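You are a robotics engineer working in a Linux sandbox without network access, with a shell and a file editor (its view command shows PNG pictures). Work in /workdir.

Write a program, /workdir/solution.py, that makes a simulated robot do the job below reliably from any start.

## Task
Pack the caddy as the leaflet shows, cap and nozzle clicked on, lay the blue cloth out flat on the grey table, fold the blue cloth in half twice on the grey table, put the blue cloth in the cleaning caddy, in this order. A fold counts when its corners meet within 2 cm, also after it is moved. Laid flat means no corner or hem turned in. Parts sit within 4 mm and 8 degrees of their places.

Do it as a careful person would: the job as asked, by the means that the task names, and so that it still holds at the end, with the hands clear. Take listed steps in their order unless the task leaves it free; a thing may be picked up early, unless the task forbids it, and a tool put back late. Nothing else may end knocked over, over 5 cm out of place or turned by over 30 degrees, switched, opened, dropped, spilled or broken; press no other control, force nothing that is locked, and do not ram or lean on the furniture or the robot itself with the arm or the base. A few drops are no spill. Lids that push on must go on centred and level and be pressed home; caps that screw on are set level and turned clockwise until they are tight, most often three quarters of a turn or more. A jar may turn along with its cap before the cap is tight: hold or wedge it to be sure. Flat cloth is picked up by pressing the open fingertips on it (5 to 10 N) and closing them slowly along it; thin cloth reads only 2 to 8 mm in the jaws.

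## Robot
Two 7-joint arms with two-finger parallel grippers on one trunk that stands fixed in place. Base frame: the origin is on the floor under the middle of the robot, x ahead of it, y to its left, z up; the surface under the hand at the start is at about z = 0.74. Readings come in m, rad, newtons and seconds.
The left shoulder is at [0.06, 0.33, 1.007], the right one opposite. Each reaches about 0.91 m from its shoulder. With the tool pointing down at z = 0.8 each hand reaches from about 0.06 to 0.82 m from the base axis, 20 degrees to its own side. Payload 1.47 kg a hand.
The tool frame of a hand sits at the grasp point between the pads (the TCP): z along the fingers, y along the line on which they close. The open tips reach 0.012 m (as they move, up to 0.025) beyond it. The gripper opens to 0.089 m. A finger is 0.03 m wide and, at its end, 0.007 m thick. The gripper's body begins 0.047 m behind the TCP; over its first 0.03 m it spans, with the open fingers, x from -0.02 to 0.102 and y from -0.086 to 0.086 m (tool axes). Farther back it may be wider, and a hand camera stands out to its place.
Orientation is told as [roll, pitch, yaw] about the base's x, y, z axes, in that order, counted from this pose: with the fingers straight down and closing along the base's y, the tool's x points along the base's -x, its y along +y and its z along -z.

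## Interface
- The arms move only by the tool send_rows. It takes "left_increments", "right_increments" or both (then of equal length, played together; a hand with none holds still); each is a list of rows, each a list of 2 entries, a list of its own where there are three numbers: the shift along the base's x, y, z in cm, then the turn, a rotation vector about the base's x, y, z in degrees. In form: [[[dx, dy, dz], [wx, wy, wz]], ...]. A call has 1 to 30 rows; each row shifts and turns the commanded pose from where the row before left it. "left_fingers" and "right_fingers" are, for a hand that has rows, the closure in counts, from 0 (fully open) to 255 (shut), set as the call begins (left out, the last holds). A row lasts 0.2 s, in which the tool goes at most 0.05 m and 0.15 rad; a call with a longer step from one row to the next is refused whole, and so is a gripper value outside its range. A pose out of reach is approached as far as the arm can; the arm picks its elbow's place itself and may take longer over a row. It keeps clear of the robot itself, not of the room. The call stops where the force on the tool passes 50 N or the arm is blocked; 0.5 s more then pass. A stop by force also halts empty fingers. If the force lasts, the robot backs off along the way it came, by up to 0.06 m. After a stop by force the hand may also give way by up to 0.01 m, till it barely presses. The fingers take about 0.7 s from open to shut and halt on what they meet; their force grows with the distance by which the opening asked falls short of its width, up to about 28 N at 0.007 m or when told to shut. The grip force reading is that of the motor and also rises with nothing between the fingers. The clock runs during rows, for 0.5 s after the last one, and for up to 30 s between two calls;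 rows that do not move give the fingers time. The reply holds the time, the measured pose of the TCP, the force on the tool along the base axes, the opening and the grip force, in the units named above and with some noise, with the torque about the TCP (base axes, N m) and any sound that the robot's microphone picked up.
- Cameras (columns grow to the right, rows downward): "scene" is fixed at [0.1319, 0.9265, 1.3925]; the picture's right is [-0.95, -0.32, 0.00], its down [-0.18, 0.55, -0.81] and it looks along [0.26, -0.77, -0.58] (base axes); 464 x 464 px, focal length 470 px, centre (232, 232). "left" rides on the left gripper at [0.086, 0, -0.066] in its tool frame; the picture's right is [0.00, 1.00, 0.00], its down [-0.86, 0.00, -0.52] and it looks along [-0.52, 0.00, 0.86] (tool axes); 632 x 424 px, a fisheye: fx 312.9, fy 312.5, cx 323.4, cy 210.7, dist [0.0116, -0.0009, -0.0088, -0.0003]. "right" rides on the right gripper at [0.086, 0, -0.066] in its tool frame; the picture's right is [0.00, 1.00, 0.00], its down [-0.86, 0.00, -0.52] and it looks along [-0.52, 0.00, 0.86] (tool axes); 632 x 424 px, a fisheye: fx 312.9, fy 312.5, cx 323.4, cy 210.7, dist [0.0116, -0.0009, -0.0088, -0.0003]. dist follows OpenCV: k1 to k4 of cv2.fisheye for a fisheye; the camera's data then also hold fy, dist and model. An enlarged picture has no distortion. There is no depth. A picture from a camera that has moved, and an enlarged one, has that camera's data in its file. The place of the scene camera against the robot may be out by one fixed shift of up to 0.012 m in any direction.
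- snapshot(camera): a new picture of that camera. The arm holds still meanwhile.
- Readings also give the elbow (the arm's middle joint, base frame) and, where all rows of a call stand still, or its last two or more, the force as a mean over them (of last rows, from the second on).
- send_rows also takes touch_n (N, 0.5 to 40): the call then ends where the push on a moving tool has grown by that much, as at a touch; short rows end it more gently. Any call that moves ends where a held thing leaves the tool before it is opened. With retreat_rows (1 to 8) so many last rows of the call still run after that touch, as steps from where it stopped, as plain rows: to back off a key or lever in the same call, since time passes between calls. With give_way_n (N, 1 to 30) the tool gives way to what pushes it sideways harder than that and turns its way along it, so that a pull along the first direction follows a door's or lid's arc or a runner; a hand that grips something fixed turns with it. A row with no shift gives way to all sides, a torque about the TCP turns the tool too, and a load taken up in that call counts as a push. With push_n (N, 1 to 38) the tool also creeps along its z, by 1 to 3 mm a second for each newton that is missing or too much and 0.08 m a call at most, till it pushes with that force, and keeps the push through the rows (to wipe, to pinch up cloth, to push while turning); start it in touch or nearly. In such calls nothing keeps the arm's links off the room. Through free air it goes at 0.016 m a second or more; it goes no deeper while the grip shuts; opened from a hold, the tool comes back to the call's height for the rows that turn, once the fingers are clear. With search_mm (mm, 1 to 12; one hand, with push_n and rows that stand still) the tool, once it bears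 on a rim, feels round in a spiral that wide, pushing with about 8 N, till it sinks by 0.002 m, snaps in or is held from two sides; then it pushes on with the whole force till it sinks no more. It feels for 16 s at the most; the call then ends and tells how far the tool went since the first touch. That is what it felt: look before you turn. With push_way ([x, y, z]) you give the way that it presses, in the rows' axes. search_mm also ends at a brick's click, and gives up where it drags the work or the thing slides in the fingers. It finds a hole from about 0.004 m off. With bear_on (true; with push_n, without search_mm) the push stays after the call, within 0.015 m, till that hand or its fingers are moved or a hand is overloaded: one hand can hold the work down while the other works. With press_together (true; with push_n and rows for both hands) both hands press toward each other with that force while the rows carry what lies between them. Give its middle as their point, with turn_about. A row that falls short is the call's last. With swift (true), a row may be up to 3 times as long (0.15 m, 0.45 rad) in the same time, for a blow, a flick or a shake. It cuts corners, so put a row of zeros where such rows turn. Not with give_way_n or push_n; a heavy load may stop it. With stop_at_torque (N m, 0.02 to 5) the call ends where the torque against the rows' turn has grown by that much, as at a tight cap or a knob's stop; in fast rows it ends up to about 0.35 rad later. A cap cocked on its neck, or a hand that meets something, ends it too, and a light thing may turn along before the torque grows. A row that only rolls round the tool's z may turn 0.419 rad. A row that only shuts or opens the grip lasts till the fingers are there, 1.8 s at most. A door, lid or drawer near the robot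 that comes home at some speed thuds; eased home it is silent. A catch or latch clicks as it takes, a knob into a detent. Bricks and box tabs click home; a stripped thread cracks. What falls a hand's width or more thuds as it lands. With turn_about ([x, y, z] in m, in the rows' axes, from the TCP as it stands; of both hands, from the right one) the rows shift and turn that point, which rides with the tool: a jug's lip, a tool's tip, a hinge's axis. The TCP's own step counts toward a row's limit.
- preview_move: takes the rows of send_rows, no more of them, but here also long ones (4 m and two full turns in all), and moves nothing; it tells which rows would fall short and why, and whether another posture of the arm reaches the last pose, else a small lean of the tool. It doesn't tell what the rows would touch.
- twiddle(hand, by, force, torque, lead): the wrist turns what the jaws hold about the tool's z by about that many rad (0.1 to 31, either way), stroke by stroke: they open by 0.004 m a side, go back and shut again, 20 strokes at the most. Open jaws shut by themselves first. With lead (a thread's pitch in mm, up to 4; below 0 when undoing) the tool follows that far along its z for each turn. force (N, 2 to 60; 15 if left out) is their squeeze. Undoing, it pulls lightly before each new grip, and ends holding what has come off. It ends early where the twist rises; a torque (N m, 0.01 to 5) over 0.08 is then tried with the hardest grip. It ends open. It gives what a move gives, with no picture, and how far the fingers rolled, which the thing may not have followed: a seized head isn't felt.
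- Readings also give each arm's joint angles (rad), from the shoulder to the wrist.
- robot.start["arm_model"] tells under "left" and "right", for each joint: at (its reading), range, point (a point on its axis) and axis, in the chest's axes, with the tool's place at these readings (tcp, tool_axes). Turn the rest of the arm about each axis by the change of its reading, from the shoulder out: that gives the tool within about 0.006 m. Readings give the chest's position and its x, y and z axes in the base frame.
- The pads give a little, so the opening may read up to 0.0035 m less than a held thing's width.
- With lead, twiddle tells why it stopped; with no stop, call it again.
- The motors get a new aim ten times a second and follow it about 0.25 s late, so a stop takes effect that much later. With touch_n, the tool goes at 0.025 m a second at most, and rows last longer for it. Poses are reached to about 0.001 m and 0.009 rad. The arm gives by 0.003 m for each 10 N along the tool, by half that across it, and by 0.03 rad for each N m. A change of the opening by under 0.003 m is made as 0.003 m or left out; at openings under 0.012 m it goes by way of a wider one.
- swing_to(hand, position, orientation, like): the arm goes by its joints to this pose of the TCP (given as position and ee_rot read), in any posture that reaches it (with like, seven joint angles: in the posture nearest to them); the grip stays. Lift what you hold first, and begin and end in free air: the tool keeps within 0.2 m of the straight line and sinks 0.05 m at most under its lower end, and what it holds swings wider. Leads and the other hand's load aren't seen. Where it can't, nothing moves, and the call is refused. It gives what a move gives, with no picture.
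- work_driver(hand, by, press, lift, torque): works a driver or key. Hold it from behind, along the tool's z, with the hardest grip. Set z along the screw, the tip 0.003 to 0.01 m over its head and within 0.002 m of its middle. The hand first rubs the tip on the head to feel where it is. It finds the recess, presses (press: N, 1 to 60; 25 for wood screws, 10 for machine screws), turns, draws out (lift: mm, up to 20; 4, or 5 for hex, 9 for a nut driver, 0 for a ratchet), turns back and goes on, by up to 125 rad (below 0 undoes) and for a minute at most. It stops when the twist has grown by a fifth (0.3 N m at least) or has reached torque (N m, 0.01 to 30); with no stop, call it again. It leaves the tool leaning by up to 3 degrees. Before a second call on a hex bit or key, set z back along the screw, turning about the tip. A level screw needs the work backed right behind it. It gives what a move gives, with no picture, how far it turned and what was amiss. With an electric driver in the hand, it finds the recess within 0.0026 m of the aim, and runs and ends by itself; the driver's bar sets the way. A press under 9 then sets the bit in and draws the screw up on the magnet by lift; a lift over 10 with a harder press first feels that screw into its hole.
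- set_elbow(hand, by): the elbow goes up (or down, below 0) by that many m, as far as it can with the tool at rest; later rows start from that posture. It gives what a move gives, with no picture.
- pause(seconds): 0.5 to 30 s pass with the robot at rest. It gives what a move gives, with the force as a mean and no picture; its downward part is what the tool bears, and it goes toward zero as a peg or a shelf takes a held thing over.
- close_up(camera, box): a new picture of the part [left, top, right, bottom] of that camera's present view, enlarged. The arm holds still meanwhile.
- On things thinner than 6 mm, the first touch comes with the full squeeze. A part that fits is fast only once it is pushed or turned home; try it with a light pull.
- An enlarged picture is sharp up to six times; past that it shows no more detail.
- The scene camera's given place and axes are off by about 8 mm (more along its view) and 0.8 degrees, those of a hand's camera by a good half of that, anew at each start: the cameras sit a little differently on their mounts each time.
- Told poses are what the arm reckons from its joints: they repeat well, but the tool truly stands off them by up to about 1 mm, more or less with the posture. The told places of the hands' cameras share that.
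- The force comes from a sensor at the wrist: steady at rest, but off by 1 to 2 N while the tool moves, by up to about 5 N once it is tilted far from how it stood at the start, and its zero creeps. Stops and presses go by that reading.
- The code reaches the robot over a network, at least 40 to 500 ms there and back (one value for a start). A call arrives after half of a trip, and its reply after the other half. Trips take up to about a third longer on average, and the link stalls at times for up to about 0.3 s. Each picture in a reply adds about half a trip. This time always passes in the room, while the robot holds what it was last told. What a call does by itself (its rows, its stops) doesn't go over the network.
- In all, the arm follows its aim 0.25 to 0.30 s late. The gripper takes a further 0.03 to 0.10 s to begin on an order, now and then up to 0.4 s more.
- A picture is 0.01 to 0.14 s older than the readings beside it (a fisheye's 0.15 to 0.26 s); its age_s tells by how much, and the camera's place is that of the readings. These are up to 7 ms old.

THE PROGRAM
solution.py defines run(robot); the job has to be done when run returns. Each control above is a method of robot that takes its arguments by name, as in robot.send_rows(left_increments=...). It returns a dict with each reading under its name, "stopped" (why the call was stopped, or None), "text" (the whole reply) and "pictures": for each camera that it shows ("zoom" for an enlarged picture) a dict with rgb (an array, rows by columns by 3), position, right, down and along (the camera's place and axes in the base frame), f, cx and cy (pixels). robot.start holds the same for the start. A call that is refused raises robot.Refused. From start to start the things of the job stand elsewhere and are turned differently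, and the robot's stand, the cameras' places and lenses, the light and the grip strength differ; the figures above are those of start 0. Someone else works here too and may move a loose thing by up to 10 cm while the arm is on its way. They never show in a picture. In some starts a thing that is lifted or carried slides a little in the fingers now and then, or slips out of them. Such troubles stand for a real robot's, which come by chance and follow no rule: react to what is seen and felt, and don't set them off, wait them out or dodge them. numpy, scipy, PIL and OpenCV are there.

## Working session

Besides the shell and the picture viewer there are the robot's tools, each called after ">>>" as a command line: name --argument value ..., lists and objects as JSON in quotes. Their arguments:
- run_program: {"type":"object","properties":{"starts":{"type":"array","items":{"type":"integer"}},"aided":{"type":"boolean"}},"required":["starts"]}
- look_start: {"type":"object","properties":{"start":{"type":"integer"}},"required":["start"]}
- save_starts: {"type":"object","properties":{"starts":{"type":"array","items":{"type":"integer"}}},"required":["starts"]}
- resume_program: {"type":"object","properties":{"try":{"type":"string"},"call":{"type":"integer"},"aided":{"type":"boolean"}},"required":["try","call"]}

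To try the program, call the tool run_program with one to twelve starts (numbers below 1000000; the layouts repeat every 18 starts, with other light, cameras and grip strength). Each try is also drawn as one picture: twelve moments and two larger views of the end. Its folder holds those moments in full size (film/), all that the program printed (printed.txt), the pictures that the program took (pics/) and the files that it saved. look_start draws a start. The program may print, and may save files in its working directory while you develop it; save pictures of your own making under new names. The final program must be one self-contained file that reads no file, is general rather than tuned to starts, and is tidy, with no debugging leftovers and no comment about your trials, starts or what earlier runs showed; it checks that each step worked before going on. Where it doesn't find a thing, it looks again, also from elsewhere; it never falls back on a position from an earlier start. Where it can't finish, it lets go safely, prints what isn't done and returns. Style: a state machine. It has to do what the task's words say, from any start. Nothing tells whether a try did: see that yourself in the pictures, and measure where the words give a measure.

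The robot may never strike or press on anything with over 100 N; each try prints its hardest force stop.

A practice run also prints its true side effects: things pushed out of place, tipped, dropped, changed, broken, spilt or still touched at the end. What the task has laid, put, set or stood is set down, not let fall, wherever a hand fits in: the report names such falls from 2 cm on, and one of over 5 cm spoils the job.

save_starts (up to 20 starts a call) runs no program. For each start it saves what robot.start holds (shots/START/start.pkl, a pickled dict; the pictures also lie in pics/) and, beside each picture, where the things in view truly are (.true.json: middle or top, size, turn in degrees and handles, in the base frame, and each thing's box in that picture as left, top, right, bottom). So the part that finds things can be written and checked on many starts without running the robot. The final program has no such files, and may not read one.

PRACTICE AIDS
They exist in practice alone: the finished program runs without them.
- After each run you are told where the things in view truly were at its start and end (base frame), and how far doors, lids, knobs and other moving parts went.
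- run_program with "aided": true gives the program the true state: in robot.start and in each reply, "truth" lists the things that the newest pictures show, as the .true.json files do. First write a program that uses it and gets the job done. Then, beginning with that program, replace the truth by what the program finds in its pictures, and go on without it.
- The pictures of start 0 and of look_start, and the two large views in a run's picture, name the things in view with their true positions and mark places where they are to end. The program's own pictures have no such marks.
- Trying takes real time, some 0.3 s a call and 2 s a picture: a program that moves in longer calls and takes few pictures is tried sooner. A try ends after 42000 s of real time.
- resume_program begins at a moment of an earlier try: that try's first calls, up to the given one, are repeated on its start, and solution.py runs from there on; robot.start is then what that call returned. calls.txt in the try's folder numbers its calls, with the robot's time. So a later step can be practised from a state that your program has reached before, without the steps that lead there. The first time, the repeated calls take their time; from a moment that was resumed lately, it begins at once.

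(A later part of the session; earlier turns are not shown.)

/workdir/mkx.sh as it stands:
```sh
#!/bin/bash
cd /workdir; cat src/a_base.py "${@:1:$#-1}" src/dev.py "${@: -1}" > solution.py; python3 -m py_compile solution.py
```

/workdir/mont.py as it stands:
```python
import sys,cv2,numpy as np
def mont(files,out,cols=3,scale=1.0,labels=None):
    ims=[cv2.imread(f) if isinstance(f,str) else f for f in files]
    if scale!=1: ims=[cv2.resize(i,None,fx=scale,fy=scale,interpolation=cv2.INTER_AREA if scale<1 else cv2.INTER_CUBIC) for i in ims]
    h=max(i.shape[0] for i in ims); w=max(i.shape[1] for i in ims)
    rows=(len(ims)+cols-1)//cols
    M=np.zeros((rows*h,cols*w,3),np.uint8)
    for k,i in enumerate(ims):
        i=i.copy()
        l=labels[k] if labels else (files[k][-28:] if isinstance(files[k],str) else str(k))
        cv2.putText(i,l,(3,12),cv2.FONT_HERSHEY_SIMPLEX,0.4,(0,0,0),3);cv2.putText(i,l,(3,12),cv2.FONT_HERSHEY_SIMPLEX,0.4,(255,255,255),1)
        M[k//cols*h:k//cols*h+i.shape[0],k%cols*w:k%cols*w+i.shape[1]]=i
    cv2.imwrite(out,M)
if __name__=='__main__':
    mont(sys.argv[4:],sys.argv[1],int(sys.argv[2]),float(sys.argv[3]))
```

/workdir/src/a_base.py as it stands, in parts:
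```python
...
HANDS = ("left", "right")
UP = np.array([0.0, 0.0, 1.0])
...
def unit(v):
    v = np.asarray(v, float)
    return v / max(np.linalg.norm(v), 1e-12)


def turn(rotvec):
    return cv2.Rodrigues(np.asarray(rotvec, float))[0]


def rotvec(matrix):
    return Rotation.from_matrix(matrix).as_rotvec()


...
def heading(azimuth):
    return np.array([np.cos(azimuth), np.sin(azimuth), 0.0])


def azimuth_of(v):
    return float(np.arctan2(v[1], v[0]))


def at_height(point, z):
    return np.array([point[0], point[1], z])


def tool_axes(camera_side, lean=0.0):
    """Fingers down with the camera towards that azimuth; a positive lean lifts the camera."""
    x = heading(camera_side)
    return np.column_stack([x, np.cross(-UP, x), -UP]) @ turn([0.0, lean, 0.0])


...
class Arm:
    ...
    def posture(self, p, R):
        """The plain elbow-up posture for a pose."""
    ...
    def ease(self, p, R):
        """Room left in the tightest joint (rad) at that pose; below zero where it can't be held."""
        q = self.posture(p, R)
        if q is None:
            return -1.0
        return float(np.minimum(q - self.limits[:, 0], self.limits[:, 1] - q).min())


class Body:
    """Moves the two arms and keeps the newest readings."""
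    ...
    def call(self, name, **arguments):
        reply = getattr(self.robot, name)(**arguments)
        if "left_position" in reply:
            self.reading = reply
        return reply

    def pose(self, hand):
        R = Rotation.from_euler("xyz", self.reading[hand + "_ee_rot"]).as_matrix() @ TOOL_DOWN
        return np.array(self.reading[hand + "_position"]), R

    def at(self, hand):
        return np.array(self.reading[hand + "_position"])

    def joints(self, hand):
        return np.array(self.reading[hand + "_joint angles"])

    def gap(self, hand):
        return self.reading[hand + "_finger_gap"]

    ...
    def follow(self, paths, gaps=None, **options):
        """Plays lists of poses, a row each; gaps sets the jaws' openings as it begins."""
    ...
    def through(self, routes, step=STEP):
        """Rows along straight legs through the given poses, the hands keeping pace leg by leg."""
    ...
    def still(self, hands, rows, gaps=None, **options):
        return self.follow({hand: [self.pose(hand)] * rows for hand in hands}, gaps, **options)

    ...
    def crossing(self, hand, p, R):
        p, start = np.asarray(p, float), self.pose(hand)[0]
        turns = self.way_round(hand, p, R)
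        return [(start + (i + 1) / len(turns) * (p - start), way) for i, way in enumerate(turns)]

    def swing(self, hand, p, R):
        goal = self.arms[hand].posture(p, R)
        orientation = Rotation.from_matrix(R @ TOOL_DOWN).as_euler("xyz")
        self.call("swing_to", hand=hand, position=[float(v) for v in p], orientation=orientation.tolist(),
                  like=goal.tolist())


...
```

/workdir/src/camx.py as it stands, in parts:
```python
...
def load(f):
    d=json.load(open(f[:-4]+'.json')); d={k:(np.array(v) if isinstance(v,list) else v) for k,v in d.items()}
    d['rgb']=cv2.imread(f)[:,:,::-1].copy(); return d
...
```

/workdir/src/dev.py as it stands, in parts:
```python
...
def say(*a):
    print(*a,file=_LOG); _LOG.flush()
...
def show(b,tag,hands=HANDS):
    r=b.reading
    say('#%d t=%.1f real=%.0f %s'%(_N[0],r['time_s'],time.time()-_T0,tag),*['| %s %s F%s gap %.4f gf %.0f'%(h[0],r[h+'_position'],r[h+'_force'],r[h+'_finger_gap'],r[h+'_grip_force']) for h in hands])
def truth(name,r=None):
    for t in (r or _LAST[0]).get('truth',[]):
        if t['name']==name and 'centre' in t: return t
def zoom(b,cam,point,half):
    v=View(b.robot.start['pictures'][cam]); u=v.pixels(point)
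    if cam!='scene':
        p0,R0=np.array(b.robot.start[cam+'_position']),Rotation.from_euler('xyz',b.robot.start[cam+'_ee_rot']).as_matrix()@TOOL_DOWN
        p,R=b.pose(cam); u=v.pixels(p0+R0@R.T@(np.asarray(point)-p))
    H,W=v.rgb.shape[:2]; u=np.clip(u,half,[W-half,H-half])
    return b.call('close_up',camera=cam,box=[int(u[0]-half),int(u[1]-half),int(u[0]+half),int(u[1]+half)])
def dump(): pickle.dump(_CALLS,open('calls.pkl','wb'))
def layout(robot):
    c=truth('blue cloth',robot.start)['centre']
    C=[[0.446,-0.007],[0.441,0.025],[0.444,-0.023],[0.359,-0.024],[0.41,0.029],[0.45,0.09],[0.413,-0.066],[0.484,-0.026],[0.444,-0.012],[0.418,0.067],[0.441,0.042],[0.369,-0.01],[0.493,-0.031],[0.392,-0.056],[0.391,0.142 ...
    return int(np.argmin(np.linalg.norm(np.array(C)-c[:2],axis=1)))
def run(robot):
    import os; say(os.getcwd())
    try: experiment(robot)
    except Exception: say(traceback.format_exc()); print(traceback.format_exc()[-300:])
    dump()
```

```bash
cd /workdir; head -1 runs/008_start0/log.txt; for s in 0 2 3 6 7 9 11 12 15 16 17; do grep -h -E "layout|shut|FLAT|BACK|miss|STOP|TEXT|  up " runs/008_start$s/log.txt | grep -v "changed by" | sed -E 's/\| ([lr]) \[[^]]*\] F\[[^]]*\]/\1/g; s/real=[0-9]+ //' | sed -E 's/(FLAT|BACK) \[.*\]\]/\1/' | grep -v "  up " | cut -c1-150 | tr '\n' ';' | tr -s ' '; echo; done
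```

```text
/workdir/runs/008_start0
layout 0 (0.04, -0.009, 0, 'press', 0);#6 t=19.6 shut l gap 0.0027 gf 12 r gap 0.0044 gf 4; FLAT open 0.85 top 0.77 sides [0.347, 0.329, 0.275, 0.287];#21 t=49.5 shut l gap 0.0037 gf 10 r gap 0.0027 gf 8; BACK open 0.82 top 0.76 sides [0.347, 0.283, 0.292, 0.285];#35 t=68.6 shut l gap 0.0031 gf 9 r gap 0.0051 gf 7;miss [-0.048 0.027 0.006] [-0.112 -0.044 0.005];
layout 2 (0.04, -0.009, 0, 'press', 0.012);#6 t=20.3 shut l gap 0.0023 gf 5 r gap 0.0032 gf 5; FLAT open 0.87 top 0.768 sides [0.345, 0.318, 0.285, 0.267];#21 t=50.7 shut l gap 0.0039 gf 9 r gap 0.0032 gf 4; BACK open 0.86 top 0.76 sides [0.349, 0.297, 0.306, 0.275];#35 t=73.6 shut l gap 0.0037 gf 9 r gap 0.0037 gf 28;miss [-0.058 0.027 0.005] [-0.13 -0.022 0.018];
layout 3 (0.05, -0.009, 0, 'press', 0.012);#6 t=18.6 shut l gap 0.0032 gf 3 r gap 0.0052 gf 4; FLAT open 0.95 top 0.767 sides [0.348, 0.344, 0.298, 0.322];#21 t=49.0 shut l gap 0.0032 gf 3 r gap 0.0023 gf 28; BACK open 0.8 top 0.751 sides [0.347, 0.285, 0.341, 0.275];#35 t=69.0 shut l gap 0.0040 gf 27 r gap 0.0040 gf 28;miss [-0.063 -0.002 -0.005] [-0.08 -0.006 0.004];
layout 6 (0.04, -0.018, 0, 'press', 0.022);#6 t=18.8 shut l gap 0.0036 gf 5 r gap 0.0036 gf 10; FLAT open 0.81 top 0.777 sides [0.349, 0.251, 0.309, 0.336];#21 t=50.5 shut l gap 0.0024 gf 28 r gap 0.0032 gf 3; BACK open 0.82 top 0.766 sides [0.352, 0.266, 0.351, 0.295];#35 t=75.4 shut l gap 0.0029 gf 9 r gap 0.0032 gf 6;miss [-0.083 -0.007 -0.003] [-0.141 -0.014 -0.006];
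layout 7 (0.04, 0.005, 0, 'air', 0.02);#6 t=17.3 shut l gap 0.0025 gf 28 r gap 0.0025 gf 28; FLAT open 0.96 top 0.749 sides [0.342, 0.348, 0.346, 0.351];#19 t=44.2 shut l gap 0.0025 gf 28 r gap 0.0025 gf 28; BACK open 0.98 top 0.749 sides [0.346, 0.345, 0.347, 0.349];#31 t=62.5 shut l gap 0.0025 gf 28 r gap 0.0029 gf 28;miss [-0.04 0. 0.006] [-0.063 -0.005 0.005];
layout 9 (0.04, 0.005, 0, 'air', 0.04);#6 t=19.4 shut l gap 0.0036 gf 4 r gap 0.0029 gf 8; FLAT open 0.97 top 0.745 sides [0.341, 0.348, 0.353, 0.355];#19 t=42.4 shut l gap 0.0025 gf 28 r gap 0.0029 gf 27; BACK open 0.99 top 0.746 sides [0.347, 0.351, 0.356, 0.355];#31 t=55.3 shut l gap 0.0025 gf 28 r gap 0.0025 gf 28;miss [-0.056 0.003 0.004] [-0.064 0.002 0.005];
layout 11 (0.024, 0.004, 0, 'air', 0.01);#6 t=18.9 shut l gap 0.0027 gf 13 r gap 0.0089 gf 28; FLAT open 0.95 top 0.752 sides [0.346, 0.346, 0.328, 0.347];#19 t=38.1 shut l gap 0.0000 gf 23 r gap 0.0000 gf 18; BACK open 0.97 top 0.75 sides [0.342, 0.352, 0.333, 0.35];#31 t=50.2 shut l gap 0.0000 gf 21 r gap 0.0000 gf 22;miss [-0.349 0.028 -0.006] [-0.351 0.027 -0.002];
layout 12 (0.04, 0.005, 0, 'lean', 30);#6 t=18.5 shut l gap 0.0031 gf 7 r gap 0.0024 gf 28; #12 send_rows TEXT left hand out of reach, approached as far as the arm can: row 3 (row 3: the arm is stretched; short by 0.013 m and 0.0 rad) | ri; FLAT open 0.94 top 0.764 sides [0.349, 0.33, 0.326, 0.315];#19 t=44.5 shut l gap 0.0024 gf 28 r gap 0.0029 gf 11; BACK open 0.94 top 0.765 sides [0.347, 0.343, 0.336, 0.315];#31 t=59.6 shut l gap 0.0024 gf 28 r gap 0.0029 gf 28;miss [0.022 0.003 0.005] [-0.015 -0.006 0.013];
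layout 15 (0.04, 0.005, 0, 'press', 0.012);#6 t=15.6 shut l gap 0.0070 gf 28 r gap 0.0029 gf 28; FLAT open 0.97 top 0.751 sides [0.345, 0.348, 0.335, 0.351];#21 t=41.7 shut l gap 0.0026 gf 28 r gap 0.0026 gf 28; BACK open 0.96 top 0.751 sides [0.343, 0.345, 0.339, 0.348];#35 t=60.0 shut l gap 0.0026 gf 28 r gap 0.0026 gf 28;miss [-0.001 0.009 0.005] [0. 0.007 0.011];
layout 16 (0.04, -0.016, 1, 'press', 0.015);#6 t=19.1 shut l gap 0.0032 gf 4 r gap 0.0032 gf 4; FLAT open 0.98 top 0.748 sides [0.348, 0.347, 0.343, 0.353];#21 t=50.6 shut l gap 0.0000 gf 23 r gap 0.0029 gf 4; BACK open 0.98 top 0.751 sides [0.345, 0.344, 0.346, 0.352];#35 t=72.7 shut l gap 0.0012 gf 0 r gap 0.0024 gf 28;miss [-0.23 -0.174 -0.002] [-0.128 -0.013 0.002];
layout 17 (0.03, 0.004, 0, 'lean', 30);#6 t=20.5 shut l gap 0.0000 gf 21 r gap 0.0029 gf 5;#11 t=33.6 shut l gap 0.0029 gf 8; #16 send_rows TEXT left hand out of reach, approached as far as the arm can: row 4 (row 4: the arm is stretched; short by 0.005 m and 0.035 rad); #17 send_rows TEXT left hand out of reach, approached as far as the arm can: row 2 (row 2: the arm is stretched; short by 0.011 m and 0.0 rad); FLAT open 0.96 top 0.759 sides [0.346, 0.339, 0.343, 0.351];#24 t=60.5 shut l gap 0.0023 gf 28 r gap 0.0023 gf 28; #29 send_rows TEXT right hand out of reach, approached as far as the arm can: row 4 (row 4: the arm would meet the robot's body; short by 0.009 m a; #30 send_rows TEXT right hand out of reach, approached as far as the arm can: row 1 (row 1: the arm would meet the robot's body; short by 0.031 m a; BACK open 0.92 top 0.757 sides [0.323, 0.331, 0.35, 0.344]; #33 send_rows TEXT right hand out of reach, approached as far as the arm can: row 1 (row 1: the arm would meet the robot's body; short by 0.004 m a; #35 send_rows STOP stopped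 in row 2 (right hand): the force on the tool passed its limit at 58 N (the readings are from after the;#36 t=80.7 shut l gap 0.0000 gf 23 r gap 0.0020 gf 27;miss [-0.26 -0.125 -0.001] [-0.051 0.026 0.007];
```

```bash
cd /workdir; for s in 9 15; do sed -n '2,$p' runs/008_start$s/log.txt | grep -v STOP | sed -E 's/real=[0-9]+ //; s/ F\[[^]]*\]//g; s/, /,/g; s/sides.*//' | cut -c1-170; done; ls runs/008_start9/pics/*zoom.png
```

```text
layout 9 (0.04,0.005,0,'air',0.04)
#5 t=13.6 pressed | l [0.4991,0.1081,0.7656] gap 0.0407 gf 1 | r [0.3816,-0.0343,0.7656] gap 0.0407 gf 1
#6 t=19.4 shut | l [0.4995,0.1078,0.7666] gap 0.0036 gf 4 | r [0.3821,-0.0351,0.7669] gap 0.0029 gf 8
#7 t=23.2 lifted | l [0.3378,0.1056,1.1156] gap 0.0025 gf 28 | r [0.3382,-0.1671,1.1151] gap 0.0029 gf 7
#8 t=25.4 stretched | l [0.3402,0.1352,1.1193] gap 0.0025 gf 28 | r [0.3396,-0.1949,1.1194] gap 0.0029 gf 8
    hang [[0.343,0.152,0.77],[0.322,-0.177,0.778],[0.341,-0.208,1.094],[0.34,0.149,1.097]] open 0.06 top 1.11 
#11 t=32.5 down | l [0.5955,0.1345,0.8057] gap 0.0025 gf 28 | r [0.5949,-0.1926,0.806] gap 0.0029 gf 7
    held [[0.282,0.153,0.741],[0.293,-0.188,0.741],[0.595,-0.205,0.78],[0.595,0.148,0.783]] open 0.88 top 0.797 
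    FLAT [[0.282,0.153,0.741],[0.293,-0.188,0.741],[0.641,-0.204,0.741],[0.637,0.149,0.741]] open 0.97 top 0.745 
#18 t=40.4 pressed | l [0.3001,0.1349,0.7645] gap 0.0407 gf 2 | r [0.31,-0.1681,0.7647] gap 0.0407 gf 2
#19 t=42.4 shut | l [0.299,0.1348,0.7662] gap 0.0025 gf 28 | r [0.3093,-0.168,0.7661] gap 0.0029 gf 27
    pinched [[0.298,0.153,0.742],[0.31,-0.186,0.741],[0.63,-0.199,0.741],[0.619,0.157,0.741]] open 0.95 top 0.758 
#20 t=44.8 up | l [0.3452,0.1359,0.8577] gap 0.0025 gf 28 | r [0.3557,-0.1702,0.8572] gap 0.0025 gf 28
    up [[0.344,0.154,0.834],[0.356,-0.188,0.832],[0.628,-0.199,0.741],[0.616,0.157,0.741]] open 0.82 top 0.849 
#23 t=47.5 down | l [0.3228,0.1367,0.8057] gap 0.0025 gf 28 | r [0.3329,-0.1686,0.8062] gap 0.0025 gf 28
    held [[0.321,0.155,0.782],[0.333,-0.187,0.781],[0.628,-0.199,0.741],[0.616,0.157,0.741]] open 0.88 top 0.797 
    BACK [[0.261,0.152,0.741],[0.277,-0.195,0.741],[0.628,-0.199,0.741],[0.616,0.157,0.741]] open 0.99 top 0.746 
#30 t=53.9 pressed | l [0.278,0.1332,0.765] gap 0.0403 gf 2 | r [0.2933,-0.1751,0.7645] gap 0.0403 gf 1
#31 t=55.3 shut | l [0.2771,0.133,0.7663] gap 0.0025 gf 28 | r [0.2925,-0.1749,0.7659] gap 0.0025 gf 28
    pinched [[0.276,0.151,0.741],[0.293,-0.193,0.743],[0.613,-0.194,0.741],[0.596,0.162,0.741]] open 0.96 top 0.759 
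#32 t=59.5 over | l [0.5496,0.1351,0.8072] gap 0.0025 gf 28 | r [0.5599,-0.1789,0.8083] gap 0.0025 gf 29
    over [[0.548,0.153,0.782],[0.56,-0.197,0.785],[0.619,-0.195,0.741],[0.594,0.158,0.741]] open 0.51 top 0.801 
#34 t=61.4 down | l [0.5767,0.1331,0.8084] gap 0.0025 gf 28 | r [0.5878,-0.178,0.8065] gap 0.0025 gf 28
    held [[0.575,0.151,0.783],[0.588,-0.196,0.783],[0.633,-0.203,0.741],[0.616,0.15,0.741]] open 0.51 top 0.799 
    FOLD [[0.561,0.153,0.745],[0.569,-0.201,0.746],[0.633,-0.203,0.741],[0.617,0.15,0.741]] open 0.51 top 0.755 
miss [-0.056  0.003  0.004] [-0.064  0.002  0.005]
layout 15 (0.04,0.005,0,'press',0.012)
#5 t=14.0 pressed | l [0.5696,-0.005,0.7651] gap 0.0403 gf 2 | r [0.4059,-0.0984,0.765] gap 0.0406 gf 0
#6 t=15.6 shut | l [0.5687,-0.006,0.7662] gap 0.0070 gf 28 | r [0.4065,-0.0983,0.7664] gap 0.0029 gf 28
#7 t=19.5 lifted | l [0.34,0.0968,1.1158] gap 0.0026 gf 28 | r [0.3379,-0.1771,1.1164] gap 0.0026 gf 28
#8 t=21.1 stretched | l [0.3404,0.1083,1.1178] gap 0.0026 gf 28 | r [0.3382,-0.188,1.1178] gap 0.0026 gf 28
    hang [[0.349,0.154,0.776],[0.325,-0.176,0.781],[0.339,-0.199,1.093],[0.341,0.126,1.096]] open 0.1 top 1.112 
#12 t=29.2 down | l [0.5949,0.1049,0.7681] gap 0.0026 gf 28 | r [0.5952,-0.1856,0.7662] gap 0.0026 gf 27
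    held [[0.285,0.157,0.741],[0.29,-0.189,0.741],[0.596,-0.196,0.741],[0.596,0.123,0.746]] open 0.91 top 0.763 
#13 t=31.6 spread | l [0.6351,0.1057,0.7635] gap 0.0595 gf 0 | r [0.6349,-0.1858,0.7632] gap 0.0595 gf 0
    opened [[0.288,0.151,0.741],[0.297,-0.194,0.741],[0.646,-0.203,0.741],[0.639,0.133,0.741]] open 0.97 top 0.751 
    FLAT [[0.288,0.151,0.741],[0.297,-0.194,0.741],[0.645,-0.202,0.741],[0.639,0.133,0.741]] open 0.97 top 0.751 
#20 t=40.2 pressed | l [0.3064,0.1322,0.7642] gap 0.0413 gf 1 | r [0.3136,-0.1742,0.7644] gap 0.0403 gf 1
#21 t=41.7 shut | l [0.3054,0.1313,0.7662] gap 0.0026 gf 28 | r [0.3124,-0.1741,0.7661] gap 0.0026 gf 28
    pinched [[0.305,0.149,0.742],[0.313,-0.193,0.742],[0.63,-0.202,0.741],[0.62,0.139,0.741]] open 0.93 top 0.759 
#22 t=43.5 up | l [0.3517,0.1358,0.8569] gap 0.0026 gf 28 | r [0.3605,-0.1772,0.8581] gap 0.0026 gf 28
    up [[0.351,0.153,0.833],[0.361,-0.196,0.834],[0.629,-0.2,0.741],[0.62,0.139,0.741]] open 0.78 top 0.851 
#26 t=48.6 down | l [0.3314,0.1331,0.7667] gap 0.0026 gf 28 | r [0.3382,-0.1746,0.7663] gap 0.0026 gf 28
    held [[0.331,0.151,0.743],[0.338,-0.193,0.742],[0.629,-0.201,0.741],[0.621,0.139,0.741]] open 0.86 top 0.762 
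#27 t=51.1 spread | l [0.2883,0.1329,0.7629] gap 0.0605 gf 0 | r [0.2963,-0.1764,0.7634] gap 0.0605 gf 0
    opened [[0.273,0.147,0.741],[0.29,-0.192,0.742],[0.63,-0.2,0.741],[0.621,0.139,0.741]] open 0.95 top 0.752 
    BACK [[0.273,0.147,0.741],[0.285,-0.196,0.741],[0.63,-0.2,0.741],[0.621,0.139,0.741]] open 0.96 top 0.751 
#34 t=58.4 pressed | l [0.2908,0.1281,0.7645] gap 0.0406 gf 1 | r [0.3013,-0.1765,0.7646] gap 0.0406 gf 2
#35 t=60.0 shut | l [0.2901,0.1277,0.766] gap 0.0026 gf 28 | r [0.3003,-0.1766,0.7661] gap 0.0026 gf 28
    pinched [[0.289,0.147,0.742],[0.301,-0.195,0.742],[0.619,-0.199,0.741],[0.607,0.141,0.741]] open 0.94 top 0.758 
#36 t=63.7 over | l [0.5548,0.1246,0.8072] gap 0.0026 gf 28 | r [0.5642,-0.1848,0.8071] gap 0.0026 gf 28
    over [[0.554,0.143,0.783],[0.565,-0.203,0.783],[0.622,-0.199,0.741],[0.605,0.14,0.741]] open 0.51 top 0.799 
#39 t=66.8 down | l [0.5811,0.1213,0.767] gap 0.0026 gf 28 | r [0.5888,-0.1852,0.7672] gap 0.0026 gf 28
    held [[0.58,0.14,0.743],[0.589,-0.204,0.743],[0.633,-0.21,0.741],[0.621,0.129,0.741]] open 0.49 top 0.759 
#40 t=69.2 spread | l [0.6215,0.1234,0.7652] gap 0.0595 gf 0 | r [0.6292,-0.1846,0.7645] gap 0.0605 gf 0
    opened [[0.596,0.139,0.753],[0.601,-0.204,0.748],[0.632,-0.209,0.741],[0.623,0.131,0.741]] open 0.5 top 0.761 
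    FOLD [[0.622,0.14,0.746],[0.632,-0.202,0.752],[0.632,-0.209,0.741],[0.623,0.131,0.741]] open 0.51 top 0.753 
miss [-0.001  0.009  0.005] [0.    0.007 0.011]
runs/008_start9/pics/013_zoom.png
runs/008_start9/pics/020_zoom.png
runs/008_start9/pics/021_zoom.png
runs/008_start9/pics/028_zoom.png
runs/008_start9/pics/034_zoom.png
runs/008_start9/pics/035_zoom.png
runs/008_start9/pics/043_zoom.png
runs/008_start9/pics/048_zoom.png
runs/008_start9/pics/049_zoom.png
```

```bash
cd /workdir; python3 mont.py v/a.png 6 0.42 runs/008_start9/pics/*zoom.png runs/008_start15/pics/*zoom.png
```

```text
(no output)
```

View /workdir/v/a.png

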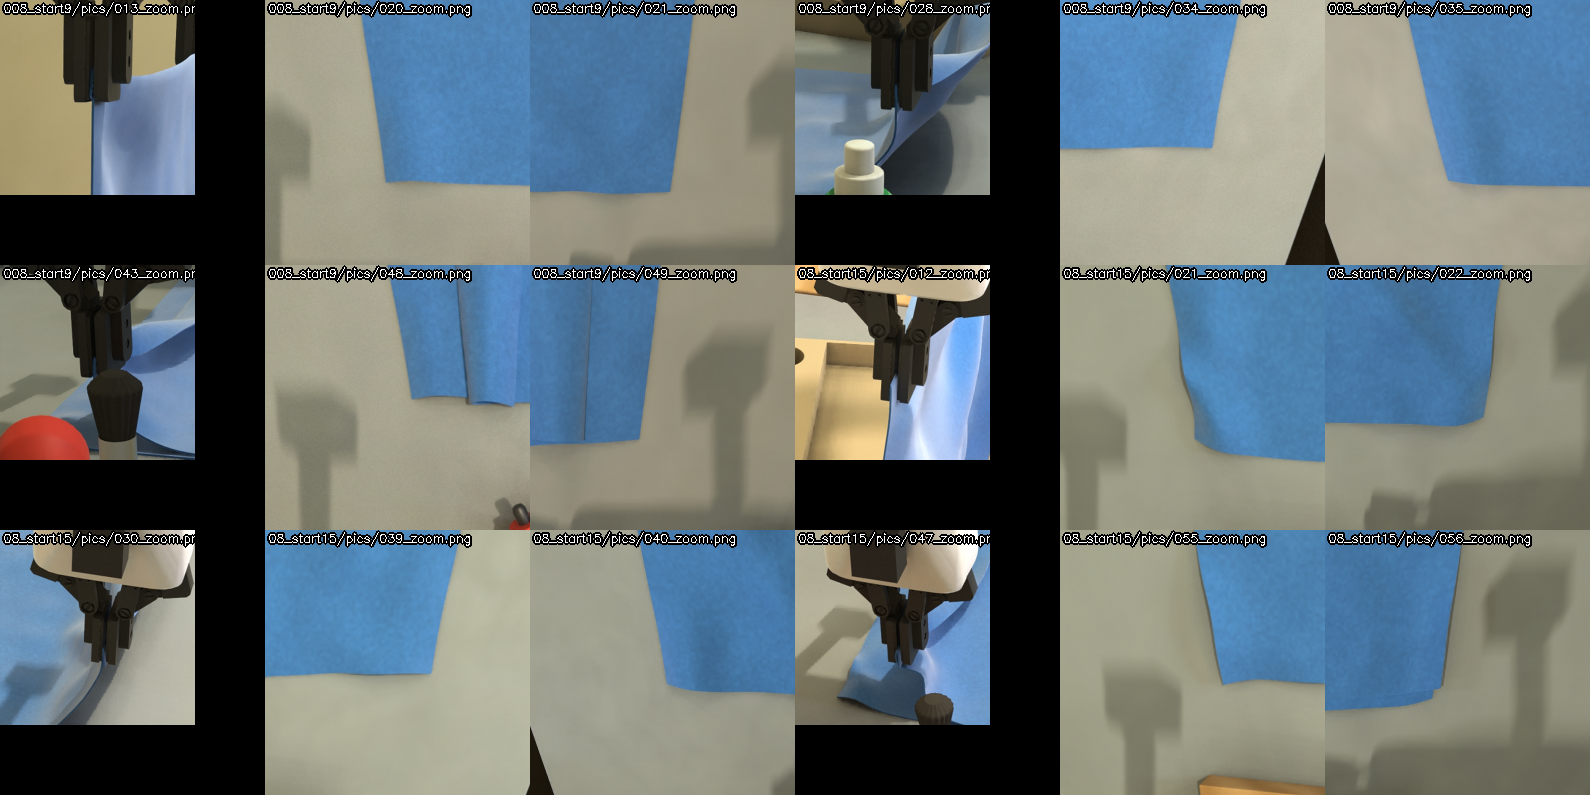

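```bash
cd /workdir
python3 - <<'E'
d=open('/workdir/src/dev.py').read()
d=d.replace("def layout(robot):","import os\nSTART=int(os.getcwd().split('start')[-1].split('_')[0])\ndef layout(robot):")
d=d.replace("    import os; say(os.getcwd())\n","")
open('/workdir/src/dev.py','w').write(d)
E
cat > exp/e5.py <<'E'
def experiment(robot):
    b=Body(robot); z=.87
    def go(routes,step=.048,gaps=None,**k): return b.follow(b.through(routes,step),gaps,**k)
    for h,y in(('left',.17),('right',-.22)): b.swing(h,np.array([.42,y,1.0]),tool_axes(0))
    for xn,y0,y1 in((.28,-.2,.12),(.40,-.14,.2)):
        P={'left':np.array([xn+.125,y0,z]),'right':np.array([xn,y0,z])}; R={'left':tool_axes(0),'right':tool_axes(np.pi)}
        go({h:b.crossing(h,P[h]+([.03,.12,.05] if h=='left' else [0,0,0]),R[h]) for h in HANDS},gaps={h:0 for h in HANDS}); show(b,'over')
        go({h:[(P[h],R[h])] for h in HANDS}); show(b,'start'); say(b.joints('left'),b.joints('right'))
        for ll,lr in((0,0),(15,0),(0,15),(15,15),(30,0),(20,20)):
            paths=b.through({'left':[(P['left']+[0,y1-y0,0],turn([-np.radians(ll),0,0])@R['left'])],'right':[(P['right']+[0,y1-y0,0],turn([np.radians(lr),0,0])@R['right'])]},.03)
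            rows={}
            for h in HANDS:
                poses=[b.pose(h)]+paths[h]
                rows[h+'_increments']=[[(100*(q[0]-p[0])).tolist(),np.degrees(rotvec(q[1]@p[1].T)).tolist()] for p,q in zip(poses,poses[1:])]
            r=robot.preview_move(**rows); say(xn,ll,lr,len(paths['left']),r['text'][:400])
        go({h:[(P[h]+[0,y1-y0,0],None)] for h in HANDS},.03); show(b,'end'); say(b.joints('left'),b.joints('right'),b.reading['left_elbow'],b.reading['right_elbow'])
        b.call('snapshot',camera='scene')
        go({h:[(P[h],None)] for h in HANDS},.03)
E
./mkx.sh exp/e5.py; python3 - <<'E'
import pickle,numpy as np
np.set_printoptions(precision=3,suppress=True)
s=pickle.load(open('/workdir/shots/0/start.pkl','rb'))
print(np.array(s['arm_model']['left']['range']).T)
E
```

```text
[[-3.054 -2.025 -3.054 -0.052 -3.054 -1.658 -3.054]
 [ 3.054  2.059  3.054  3.159  3.054  3.107  3.054]]
```

>>> run_program --starts '[10]' --aided true

```text
start 10: the program ran to its end; ended at 39 s after 24 calls; force stops 0; side effects: none; picture: runs/009_start10/film.png
truly, at the start (base frame, m): cleaning caddy middle [0.448, -0.497, 0.755], turned 4.0 degrees; screen spray middle [0.3, 0.389, 0.758], turned -108.0 degrees; keyboard brush middle [0.518, 0.302, 0.802], turned -108.0 degrees; air blower middle [0.626, 0.145, 0.766], turned 155.0 degrees; spray cap middle [0.469, 0.416, 0.755], turned 111.0 degrees; blower nozzle middle [0.536, 0.235, 0.746], turned 39.0 degrees; blue cloth middle [0.441, 0.042, 0.761], its own corners [[0.474, 0.15, 0.741], [0.4, 0.071, 0.741], [0.377, -0.086, 0.741], [0.559, 0.046, 0.745]], 24% lying open; grey table top [0.595, -0.085, 0.74], turned 90.0 degrees; cleaning caddy top [0.45, -0.533, 0.745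], turned 4.0 degrees; parts board middle [0.518, 0.302, 0.753], turned -108.0 degrees
truly, at the end (base frame, m): cleaning caddy middle [0.448, -0.497, 0.755], turned 4.0 degrees; screen spray middle [0.3, 0.389, 0.758], turned -108.0 degrees; keyboard brush middle [0.518, 0.302, 0.802], turned -108.0 degrees; air blower middle [0.626, 0.145, 0.766], turned 155.0 degrees; spray cap middle [0.469, 0.416, 0.755], turned 111.0 degrees; blower nozzle middle [0.536, 0.235, 0.746], turned 39.0 degrees; blue cloth middle [0.441, 0.042, 0.761], its own corners [[0.474, 0.15, 0.741], [0.4, 0.071, 0.741], [0.377, -0.086, 0.741], [0.559, 0.046, 0.745]], 24% lying open; grey table top [0.595, -0.085, 0.74], turned 90.0 degrees; cleaning caddy top [0.45, -0.533, 0.745], turned 4.0 degrees; caddy leaflet middle [0.882, -0.06, 0.873], turned -90.0 degrees
```

```bash
cd /workdir; cat runs/009_start10/log.txt | cut -c1-420; python3 mont.py v/a.png 2 1.3 runs/009_start10/pics/0[0-9][1-9]_scene.png runs/009_start10/pics/0[1-9]0_scene.png
```

```text
#3 t=13.7 real=74 over | l [0.4341, -0.0798, 0.9207] F[0.0, 0.3, 0.0] gap 0.0000 gf 23 | r [0.2807, -0.2006, 0.8701] F[0.2, -0.1, 0.0] gap 0.0000 gf 23
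#4 t=15.1 real=83 start | l [0.4065, -0.2004, 0.8706] F[0.6, 0.0, 0.4] gap 0.0000 gf 23 | r [0.2807, -0.2005, 0.8703] F[0.0, -0.4, -0.1] gap 0.0000 gf 23
[ 0.833  0.66   0.22   1.407 -0.15   1.093  1.08 ] [ 0.885 -0.691 -0.386  2.894 -0.305  0.923 -2.372]
0.28 0 0 11 every row is in reach
0.28 15 0 11 every row is in reach
0.28 0 15 11 every row is in reach
0.28 15 15 11 every row is in reach
0.28 30 0 11 every row is in reach
0.28 20 20 11 every row is in reach
#5 t=20.8 real=119 end | l [0.4041, 0.1202, 0.8691] F[-0.1, -0.1, 0.3] gap 0.0000 gf 22 | r [0.2795, 0.1203, 0.8698] F[0.3, 0.3, -0.2] gap 0.0000 gf 23
[-1.199  0.382  1.775  2.41  -0.492  0.874  0.922] [ 1.227  0.218 -0.115  2.065  0.031  0.857 -2.046] [0.144, 0.4041, 1.283] [0.104, -0.2239, 1.2821]
#8 t=28.2 real=161 over | l [0.5538, -0.0213, 0.9193] F[-0.2, 0.2, 0.2] gap 0.0000 gf 23 | r [0.3994, -0.1402, 0.87] F[0.5, 0.1, -0.5] gap 0.0000 gf 23
#9 t=30.0 real=169 start | l [0.5251, -0.1402, 0.8694] F[-0.1, 0.3, -0.1] gap 0.0000 gf 22 | r [0.4004, -0.1396, 0.8708] F[0.4, -0.3, -0.1] gap 0.0000 gf 22
[ 0.309  0.93   0.831  1.19  -0.667  1.286  1.107] [ 1.035 -0.141 -0.522  2.475 -0.101  0.792 -2.56 ]
0.4 0 0 12 every row is in reach
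0.4 15 0 12 every row is in reach
0.4 0 15 12 every row is in reach
0.4 15 15 12 every row is in reach
0.4 30 0 12 every row is in reach
0.4 20 20 12 every row is in reach
#10 t=35.6 real=199 end | l [0.5264, 0.2005, 0.8701] F[-0.1, 0.1, -0.1] gap 0.0000 gf 23 | r [0.4003, 0.1992, 0.8691] F[0.2, -0.2, -0.1] gap 0.0000 gf 23
[-0.997  0.867  1.503  2.056 -0.944  1.216  0.915] [ 1.197  0.649 -0.267  1.435  0.18   1.082 -2.25 ] [0.2268, 0.4909, 1.194] [0.1519, -0.133, 1.21][ WARN:0@0.040] global loadsave.cpp:275 findDecoder imread_('runs/009_start10/pics/0[1-9]0_scene.png'): can't open/read file: check file path/integrity
Traceback (most recent call last):
  File "/workdir/mont.py", line 15, in <module>
    mont(sys.argv[4:],sys.argv[1],int(sys.argv[2]),float(sys.argv[3]))
    ~~~~^^^^^^^^^^^^^^^^^^^^^^^^^^^^^^^^^^^^^^^^^^^^^^^^^^^^^^^^^^^^^^
  File "/workdir/mont.py", line 4, in mont
    if scale!=1: ims=[cv2.resize(i,None,fx=scale,fy=scale,interpolation=cv2.INTER_AREA if scale<1 else cv2.INTER_CUBIC) for i in ims]
                      ~~~~~~~~~~^^^^^^^^^^^^^^^^^^^^^^^^^^^^^^^^^^^^^^^^^^^^^^^^^^^^^^^^^^^^^^^^^^^^^^^^^^^^^^^^^^^^^^^
cv2.error: OpenCV(4.12.0) /io/opencv/modules/imgproc/src/resize.cpp:4208: error: (-215:Assertion failed) !ssize.empty() in function 'resize'
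```

```bash
cd /workdir
cat > exp/e6.py <<'E'
EDGE={0:(-80,-20),2:(-70,-5),3:(-60,-20),6:(-55,-10),7:(-78,-15),9:(-92,-22),10:(-105,-5),11:(-50,0),12:(-55,5),15:(-92,-25),16:(-60,5),17:(-75,-5)}
YC={0:-.08,2:.02,3:-.04,6:-.03,7:-.06,9:-.03,10:-.1,11:-.07,12:-.02,15:-.04,16:-.03,17:-.1}
VAR={7:('air',.008,0,'spine'),25:('air',.008,1,'open'),9:('air',.015,0,'spine'),27:('air',.015,1,'open'),15:('press',0,0,'spine'),33:('press',0,1,'open'),
     16:('touch',.003,0,'spine'),34:('touch',.003,1,'spine'),12:('rest',.018,0,'spine'),30:('rest',.018,1,'open'),11:('wide',.01,0,'spine'),29:('wide',.01,1,'spine')}
def experiment(robot):
    b=Body(robot); s=START%18; how,par,taut,carry=VAR[START]; say('layout',s,VAR[START]); gap,off=.04,.005
    SG={'left':1,'right':-1}; X=np.array([1.,0,0]); Y=np.array([0,1.,0])
    def corners(tag):
        t=truth('blue cloth'); C=np.array(t['own_corners'])
        say('   ',tag,t['own_corners'],'open',t['lies_open'],'top',t['top_z']); return C
    def go(routes,step=.048,gaps=None,**k): return b.follow(b.through(routes,step),gaps,**k)
    def pinch(hs,up=0):
        go({h:[(at_height(b.at(h),.7755+up),None)] for h in hs},0.03)
        go({h:[(at_height(b.at(h),.7675+up),None)]*3 for h in hs},push_n=7); show(b,'pressed',hs)
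        b.still(hs,2,{h:0 for h in hs},push_n=7); show(b,'shut',hs)
    def release(A,o,z0):
        hs=list(A); h0={'air':par,'press':.003,'touch':par,'rest':.004,'wide':par}[how]
        go({h:[(at_height(A[h]-(.004 if taut else .014)*o,z0+(.04 if taut else .025)+h0/2),None),(at_height(A[h],z0+h0),None)] for h in hs},.02)
        if how=='press': go({h:[(at_height(b.at(h),z0+.001),None)]*2 for h in hs},push_n=5)
        if how=='rest': corners('rested'); go({h:[(at_height(b.at(h),z0+par),None)] for h in hs})
        show(b,'down',hs); corners('held')
        if how=='press': go({h:[(b.at(h),None),(b.at(h)+.04*o,None),(b.at(h)+.04*o+[0,0,.04],None)] for h in hs},.015,{h:.06 for h in hs})
        if how=='touch': go({h:[(b.at(h),None),(b.at(h)+.035*o,None),(b.at(h)+.045*o+[0,0,.04],None)] for h in hs},.015,{h:.06 for h in hs})
        if how in('air','rest'): go({h:[(b.at(h)+.05*o,None),(b.at(h)+.05*o+[0,0,.03],None)] for h in hs},.025,{h:.05 for h in hs})
        if how=='wide': go({h:[(b.at(h),None)]*3+[(b.at(h)+[0,0,.04],None)] for h in hs},.025,{h:.085 for h in hs})
    def arc(P,A,z0):
        prof=[(.02,.02),(.45,.125),(.55,.125),(.8,.085 if taut else .068)]
        go({h:[(at_height(P[h]+t*(A[h]-P[h]),z0+z+.004),None) for t,z in prof] for h in P},.03,{h:0 for h in P}); show(b,'over',list(P))
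        for h in P: zoom(b,h,at_height(A[h],.74)+unit(A[h]-P[h])*.02,110)
        return corners('over')
    for h,y in(('left',.17),('right',-.22)): b.swing(h,np.array([.42,y,1.0]),tool_axes(0))
    IN={'left':tool_axes(-np.pi/2),'right':tool_axes(np.pi/2)}
    a3,a2=np.radians(EDGE[s]); R={'left':tool_axes(a3),'right':tool_axes(a2)}
    hs=HANDS; C=np.array(truth('blue cloth',robot.start)['own_corners'])
    for g,f in((.04,.005),(.05,.01),(.06,.01)):
        inn=g/2-f
        P={'left':C[3]+.018*heading(a3)+inn*heading(a3-np.pi/2),'right':C[2]+.018*heading(a2)+inn*heading(a2+np.pi/2)}
        go({h:b.crossing(h,at_height(P[h],.83),R[h]) for h in hs},gaps={h:g for h in hs})
        pinch(hs); hs=[h for h in hs if b.gap(h)<.0005]
        if not hs: break
        go({h:[(b.at(h)+[0,0,.04],None)] for h in hs},gaps={h:.03 for h in hs}); C=corners('retry')
    yc=YC[s]
    go({h:[(b.at(h)+[0,0,.05],None),([.34,yc+SG[h]*.135,1.12],IN[h])] for h in HANDS},gaps={h:0 for h in HANDS}); show(b,'lifted')
    go({h:[([.34,yc+SG[h]*.175,1.12],None)] for h in HANDS},touch_n=2); show(b,'stretched'); corners('hang')
    if min(b.gap(h) for h in HANDS)<0.0003: return
    w=(b.at('left')[1]-b.at('right')[1])/2-.002; xf=.595
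    go({h:[([x,yc+SG[h]*w,z],None) for x,z in [(.23,1.12),(.24,1.085),(.29,1.045),(xf-.04,.82),(xf,.804)]] for h in HANDS},.035)
    go({h:[(b.at(h)+.05*X,None),(b.at(h)+[.05,0,.03],None),([.47,yc+SG[h]*.2,.98],None)] for h in HANDS},.025,{h:.05 for h in HANDS})
    b.still(HANDS,1,{h:gap for h in HANDS})
    for h in HANDS: b.call('snapshot',camera=h)
    C=corners('FLAT'); say('sides',[round(float(np.linalg.norm(C[i]-C[(i+1)%4])),3) for i in range(4)])
    # fold 1 far to near
    a=.038; inn=gap/2-off
    e=unit(at_height(C[2]-C[3],0)); n=np.cross(e,UP)
    P={'left':C[3]+.018*e+inn*n,'right':C[2]-.018*e+inn*n}; R={'left':tool_axes(azimuth_of(e)),'right':tool_axes(azimuth_of(-e))}
    go({h:[(at_height(P[h],.80),R[h])] for h in HANDS}); pinch(HANDS); C=corners('pinched')
    P={h:b.at(h) for h in HANDS}; half=np.linalg.norm(P['left']-P['right'])/2
    def target1(C):
        e2=unit(at_height(C[1]-C[0],0)); o=np.cross(e2,UP); mid=(C[0]+C[1])/2
        return {h:at_height(mid-SG[h]*half*e2-a*o,.766) for h in HANDS},o
    C=arc(P,target1(C)[0],.766); A,o=target1(C); release(A,o,.770)
    go({h:[([.38,yc+SG[h]*.19,.93],None)] for h in HANDS},gaps={h:.085 for h in HANDS})
    for h,i in zip(HANDS,(0,1)): zoom(b,h,C[i]+.05*X,130)
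    C=corners('FOLD1'); say('miss1',C[3]-C[0],C[2]-C[1])
    # fold 2 right to left
    def ends(C): 
        A_=(C[1]+C[2])/2; B_=(C[0]+C[3])/2; e=unit(at_height(B_-A_,0)); return A_,B_,e,np.cross(e,UP)
    A_,B_,e,n=ends(C); A_=A_-e*abs((C[1]-C[2])@e)/2
    P={'right':A_+.018*n+inn*e,'left':A_+.140*n+inn*e}; R={'left':tool_axes(azimuth_of(n)),'right':tool_axes(azimuth_of(-n))}
    go({h:b.crossing(h,at_height(P[h],.90)+([.03,.12,0] if h=='left' else [0,0,0]),R[h]) for h in HANDS},gaps={h:gap for h in HANDS})
    go({h:[(at_height(P[h],.84),None),(at_height(P[h],.80),None)] for h in HANDS}); pinch(HANDS,.003); C=corners('pinched')
    P={h:b.at(h) for h in HANDS}
    def target2(C):
        B_=(C[0]+C[3])/2; sh=(C[1]+C[2])/2-b.at('right')
        return {h:at_height(B_-a*e-(sh@n)*n+(P[h]-P['right']),.766) for h in HANDS}
    C=arc(P,target2(C),.769); release(target2(C),e,.778)
    go({'left':[(b.at('left')+[.02,.08,.12],None)],'right':[(b.at('right')+[0,-.04,.12],None)]},gaps={h:.085 for h in HANDS})
    zoom(b,'right',C[0]+.06*n-.06*e,150)
    C=corners('FOLD2'); say('spread2',round(max(np.linalg.norm((p-q)[:2]) for p in C for q in C),4),'top-bottom',(C[1]+C[2]-C[0]-C[3])/2)
    # carry
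    go({'left':[([.42,.33,1.02],None)]})
    c=np.array(truth('blue cloth')['centre']); K=C.mean(0)
    if carry=='spine': g=.05; o=-e; edge=K+.083*n-.166*e
    else: g=.05; o=e; edge=K+.083*n+e*max((C-K)@e)
    say('centre',c-K)
    cad=np.array(truth('cleaning caddy',robot.start)['centre']); tray=np.array([t for t in robot.start['truth'] if t['name']=='cleaning caddy' and 'top' in t][0]['top'])
    holes=unit(at_height(cad-tray,0)); P=edge-(g/2-.008)*o
    best=None
    for side in(1,-1):
        cam=side*np.cross(o,UP); d=side*np.cross(UP,-holes)
        R0,R1=tool_axes(azimuth_of(cam)),tool_axes(azimuth_of(-holes)); arm=b.arms['right']
        score=min(arm.ease(at_height(P,.77),R0),arm.ease(at_height(tray-.16*d,.93),R1),arm.ease(at_height(tray+.1*d,.8),R1))
        q0,q1=arm.posture(at_height(P,.9),R0),arm.posture(at_height(tray,.9),R1)
        if score>0: score=min(score,.3)-.05*abs(q0[6]-q1[6])+1
        if best is None or score>best[0]: best=(score,R0,R1,d)
    score,R0,R1,d=best; say('entry',d,score); h='right'
    go({h:b.crossing(h,at_height(P,.85),R0)},gaps={h:g}); go({h:[(at_height(P,.81),None)]}); pinch([h],.006); corners('pinched')
    go({h:[(b.at(h)+[0,0,.03],None),(b.at(h)-.07*o+[0,0,.13],None),(b.at(h)-.07*o+[0,0,.25],None)]},.03,{h:0}); show(b,'up',[h]); corners('up')
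    zoom(b,'scene',b.at(h)-[0,0,.08],70)
    go({h:b.crossing(h,at_height(tray-.16*d,1.01),R1)},.035)
    go({h:[(at_height(tray-.16*d,.93),None),(at_height(tray-.09*d,.905),None),(at_height(tray+.03*d,.82),None),(at_height(tray+.045*d,.80),None)]},.025); show(b,'in',[h]); corners('in')
    go({h:[(b.at(h)+.03*d,None),(b.at(h)+.035*d+[0,0,.04],None),(b.at(h)+[0,0,.16],None)]},.025,{h:.05})
    b.still([h],2,{h:.088}); zoom(b,h,tray,170); zoom(b,'scene',tray,60)
    C=corners('END'); say('spread3',round(max(np.linalg.norm((p-q)[:2]) for p in C for q in C),4),'centre',np.array(truth('blue cloth')['centre'])-tray)
E
./mkx.sh exp/e6.py
```

```text
(no output)
```

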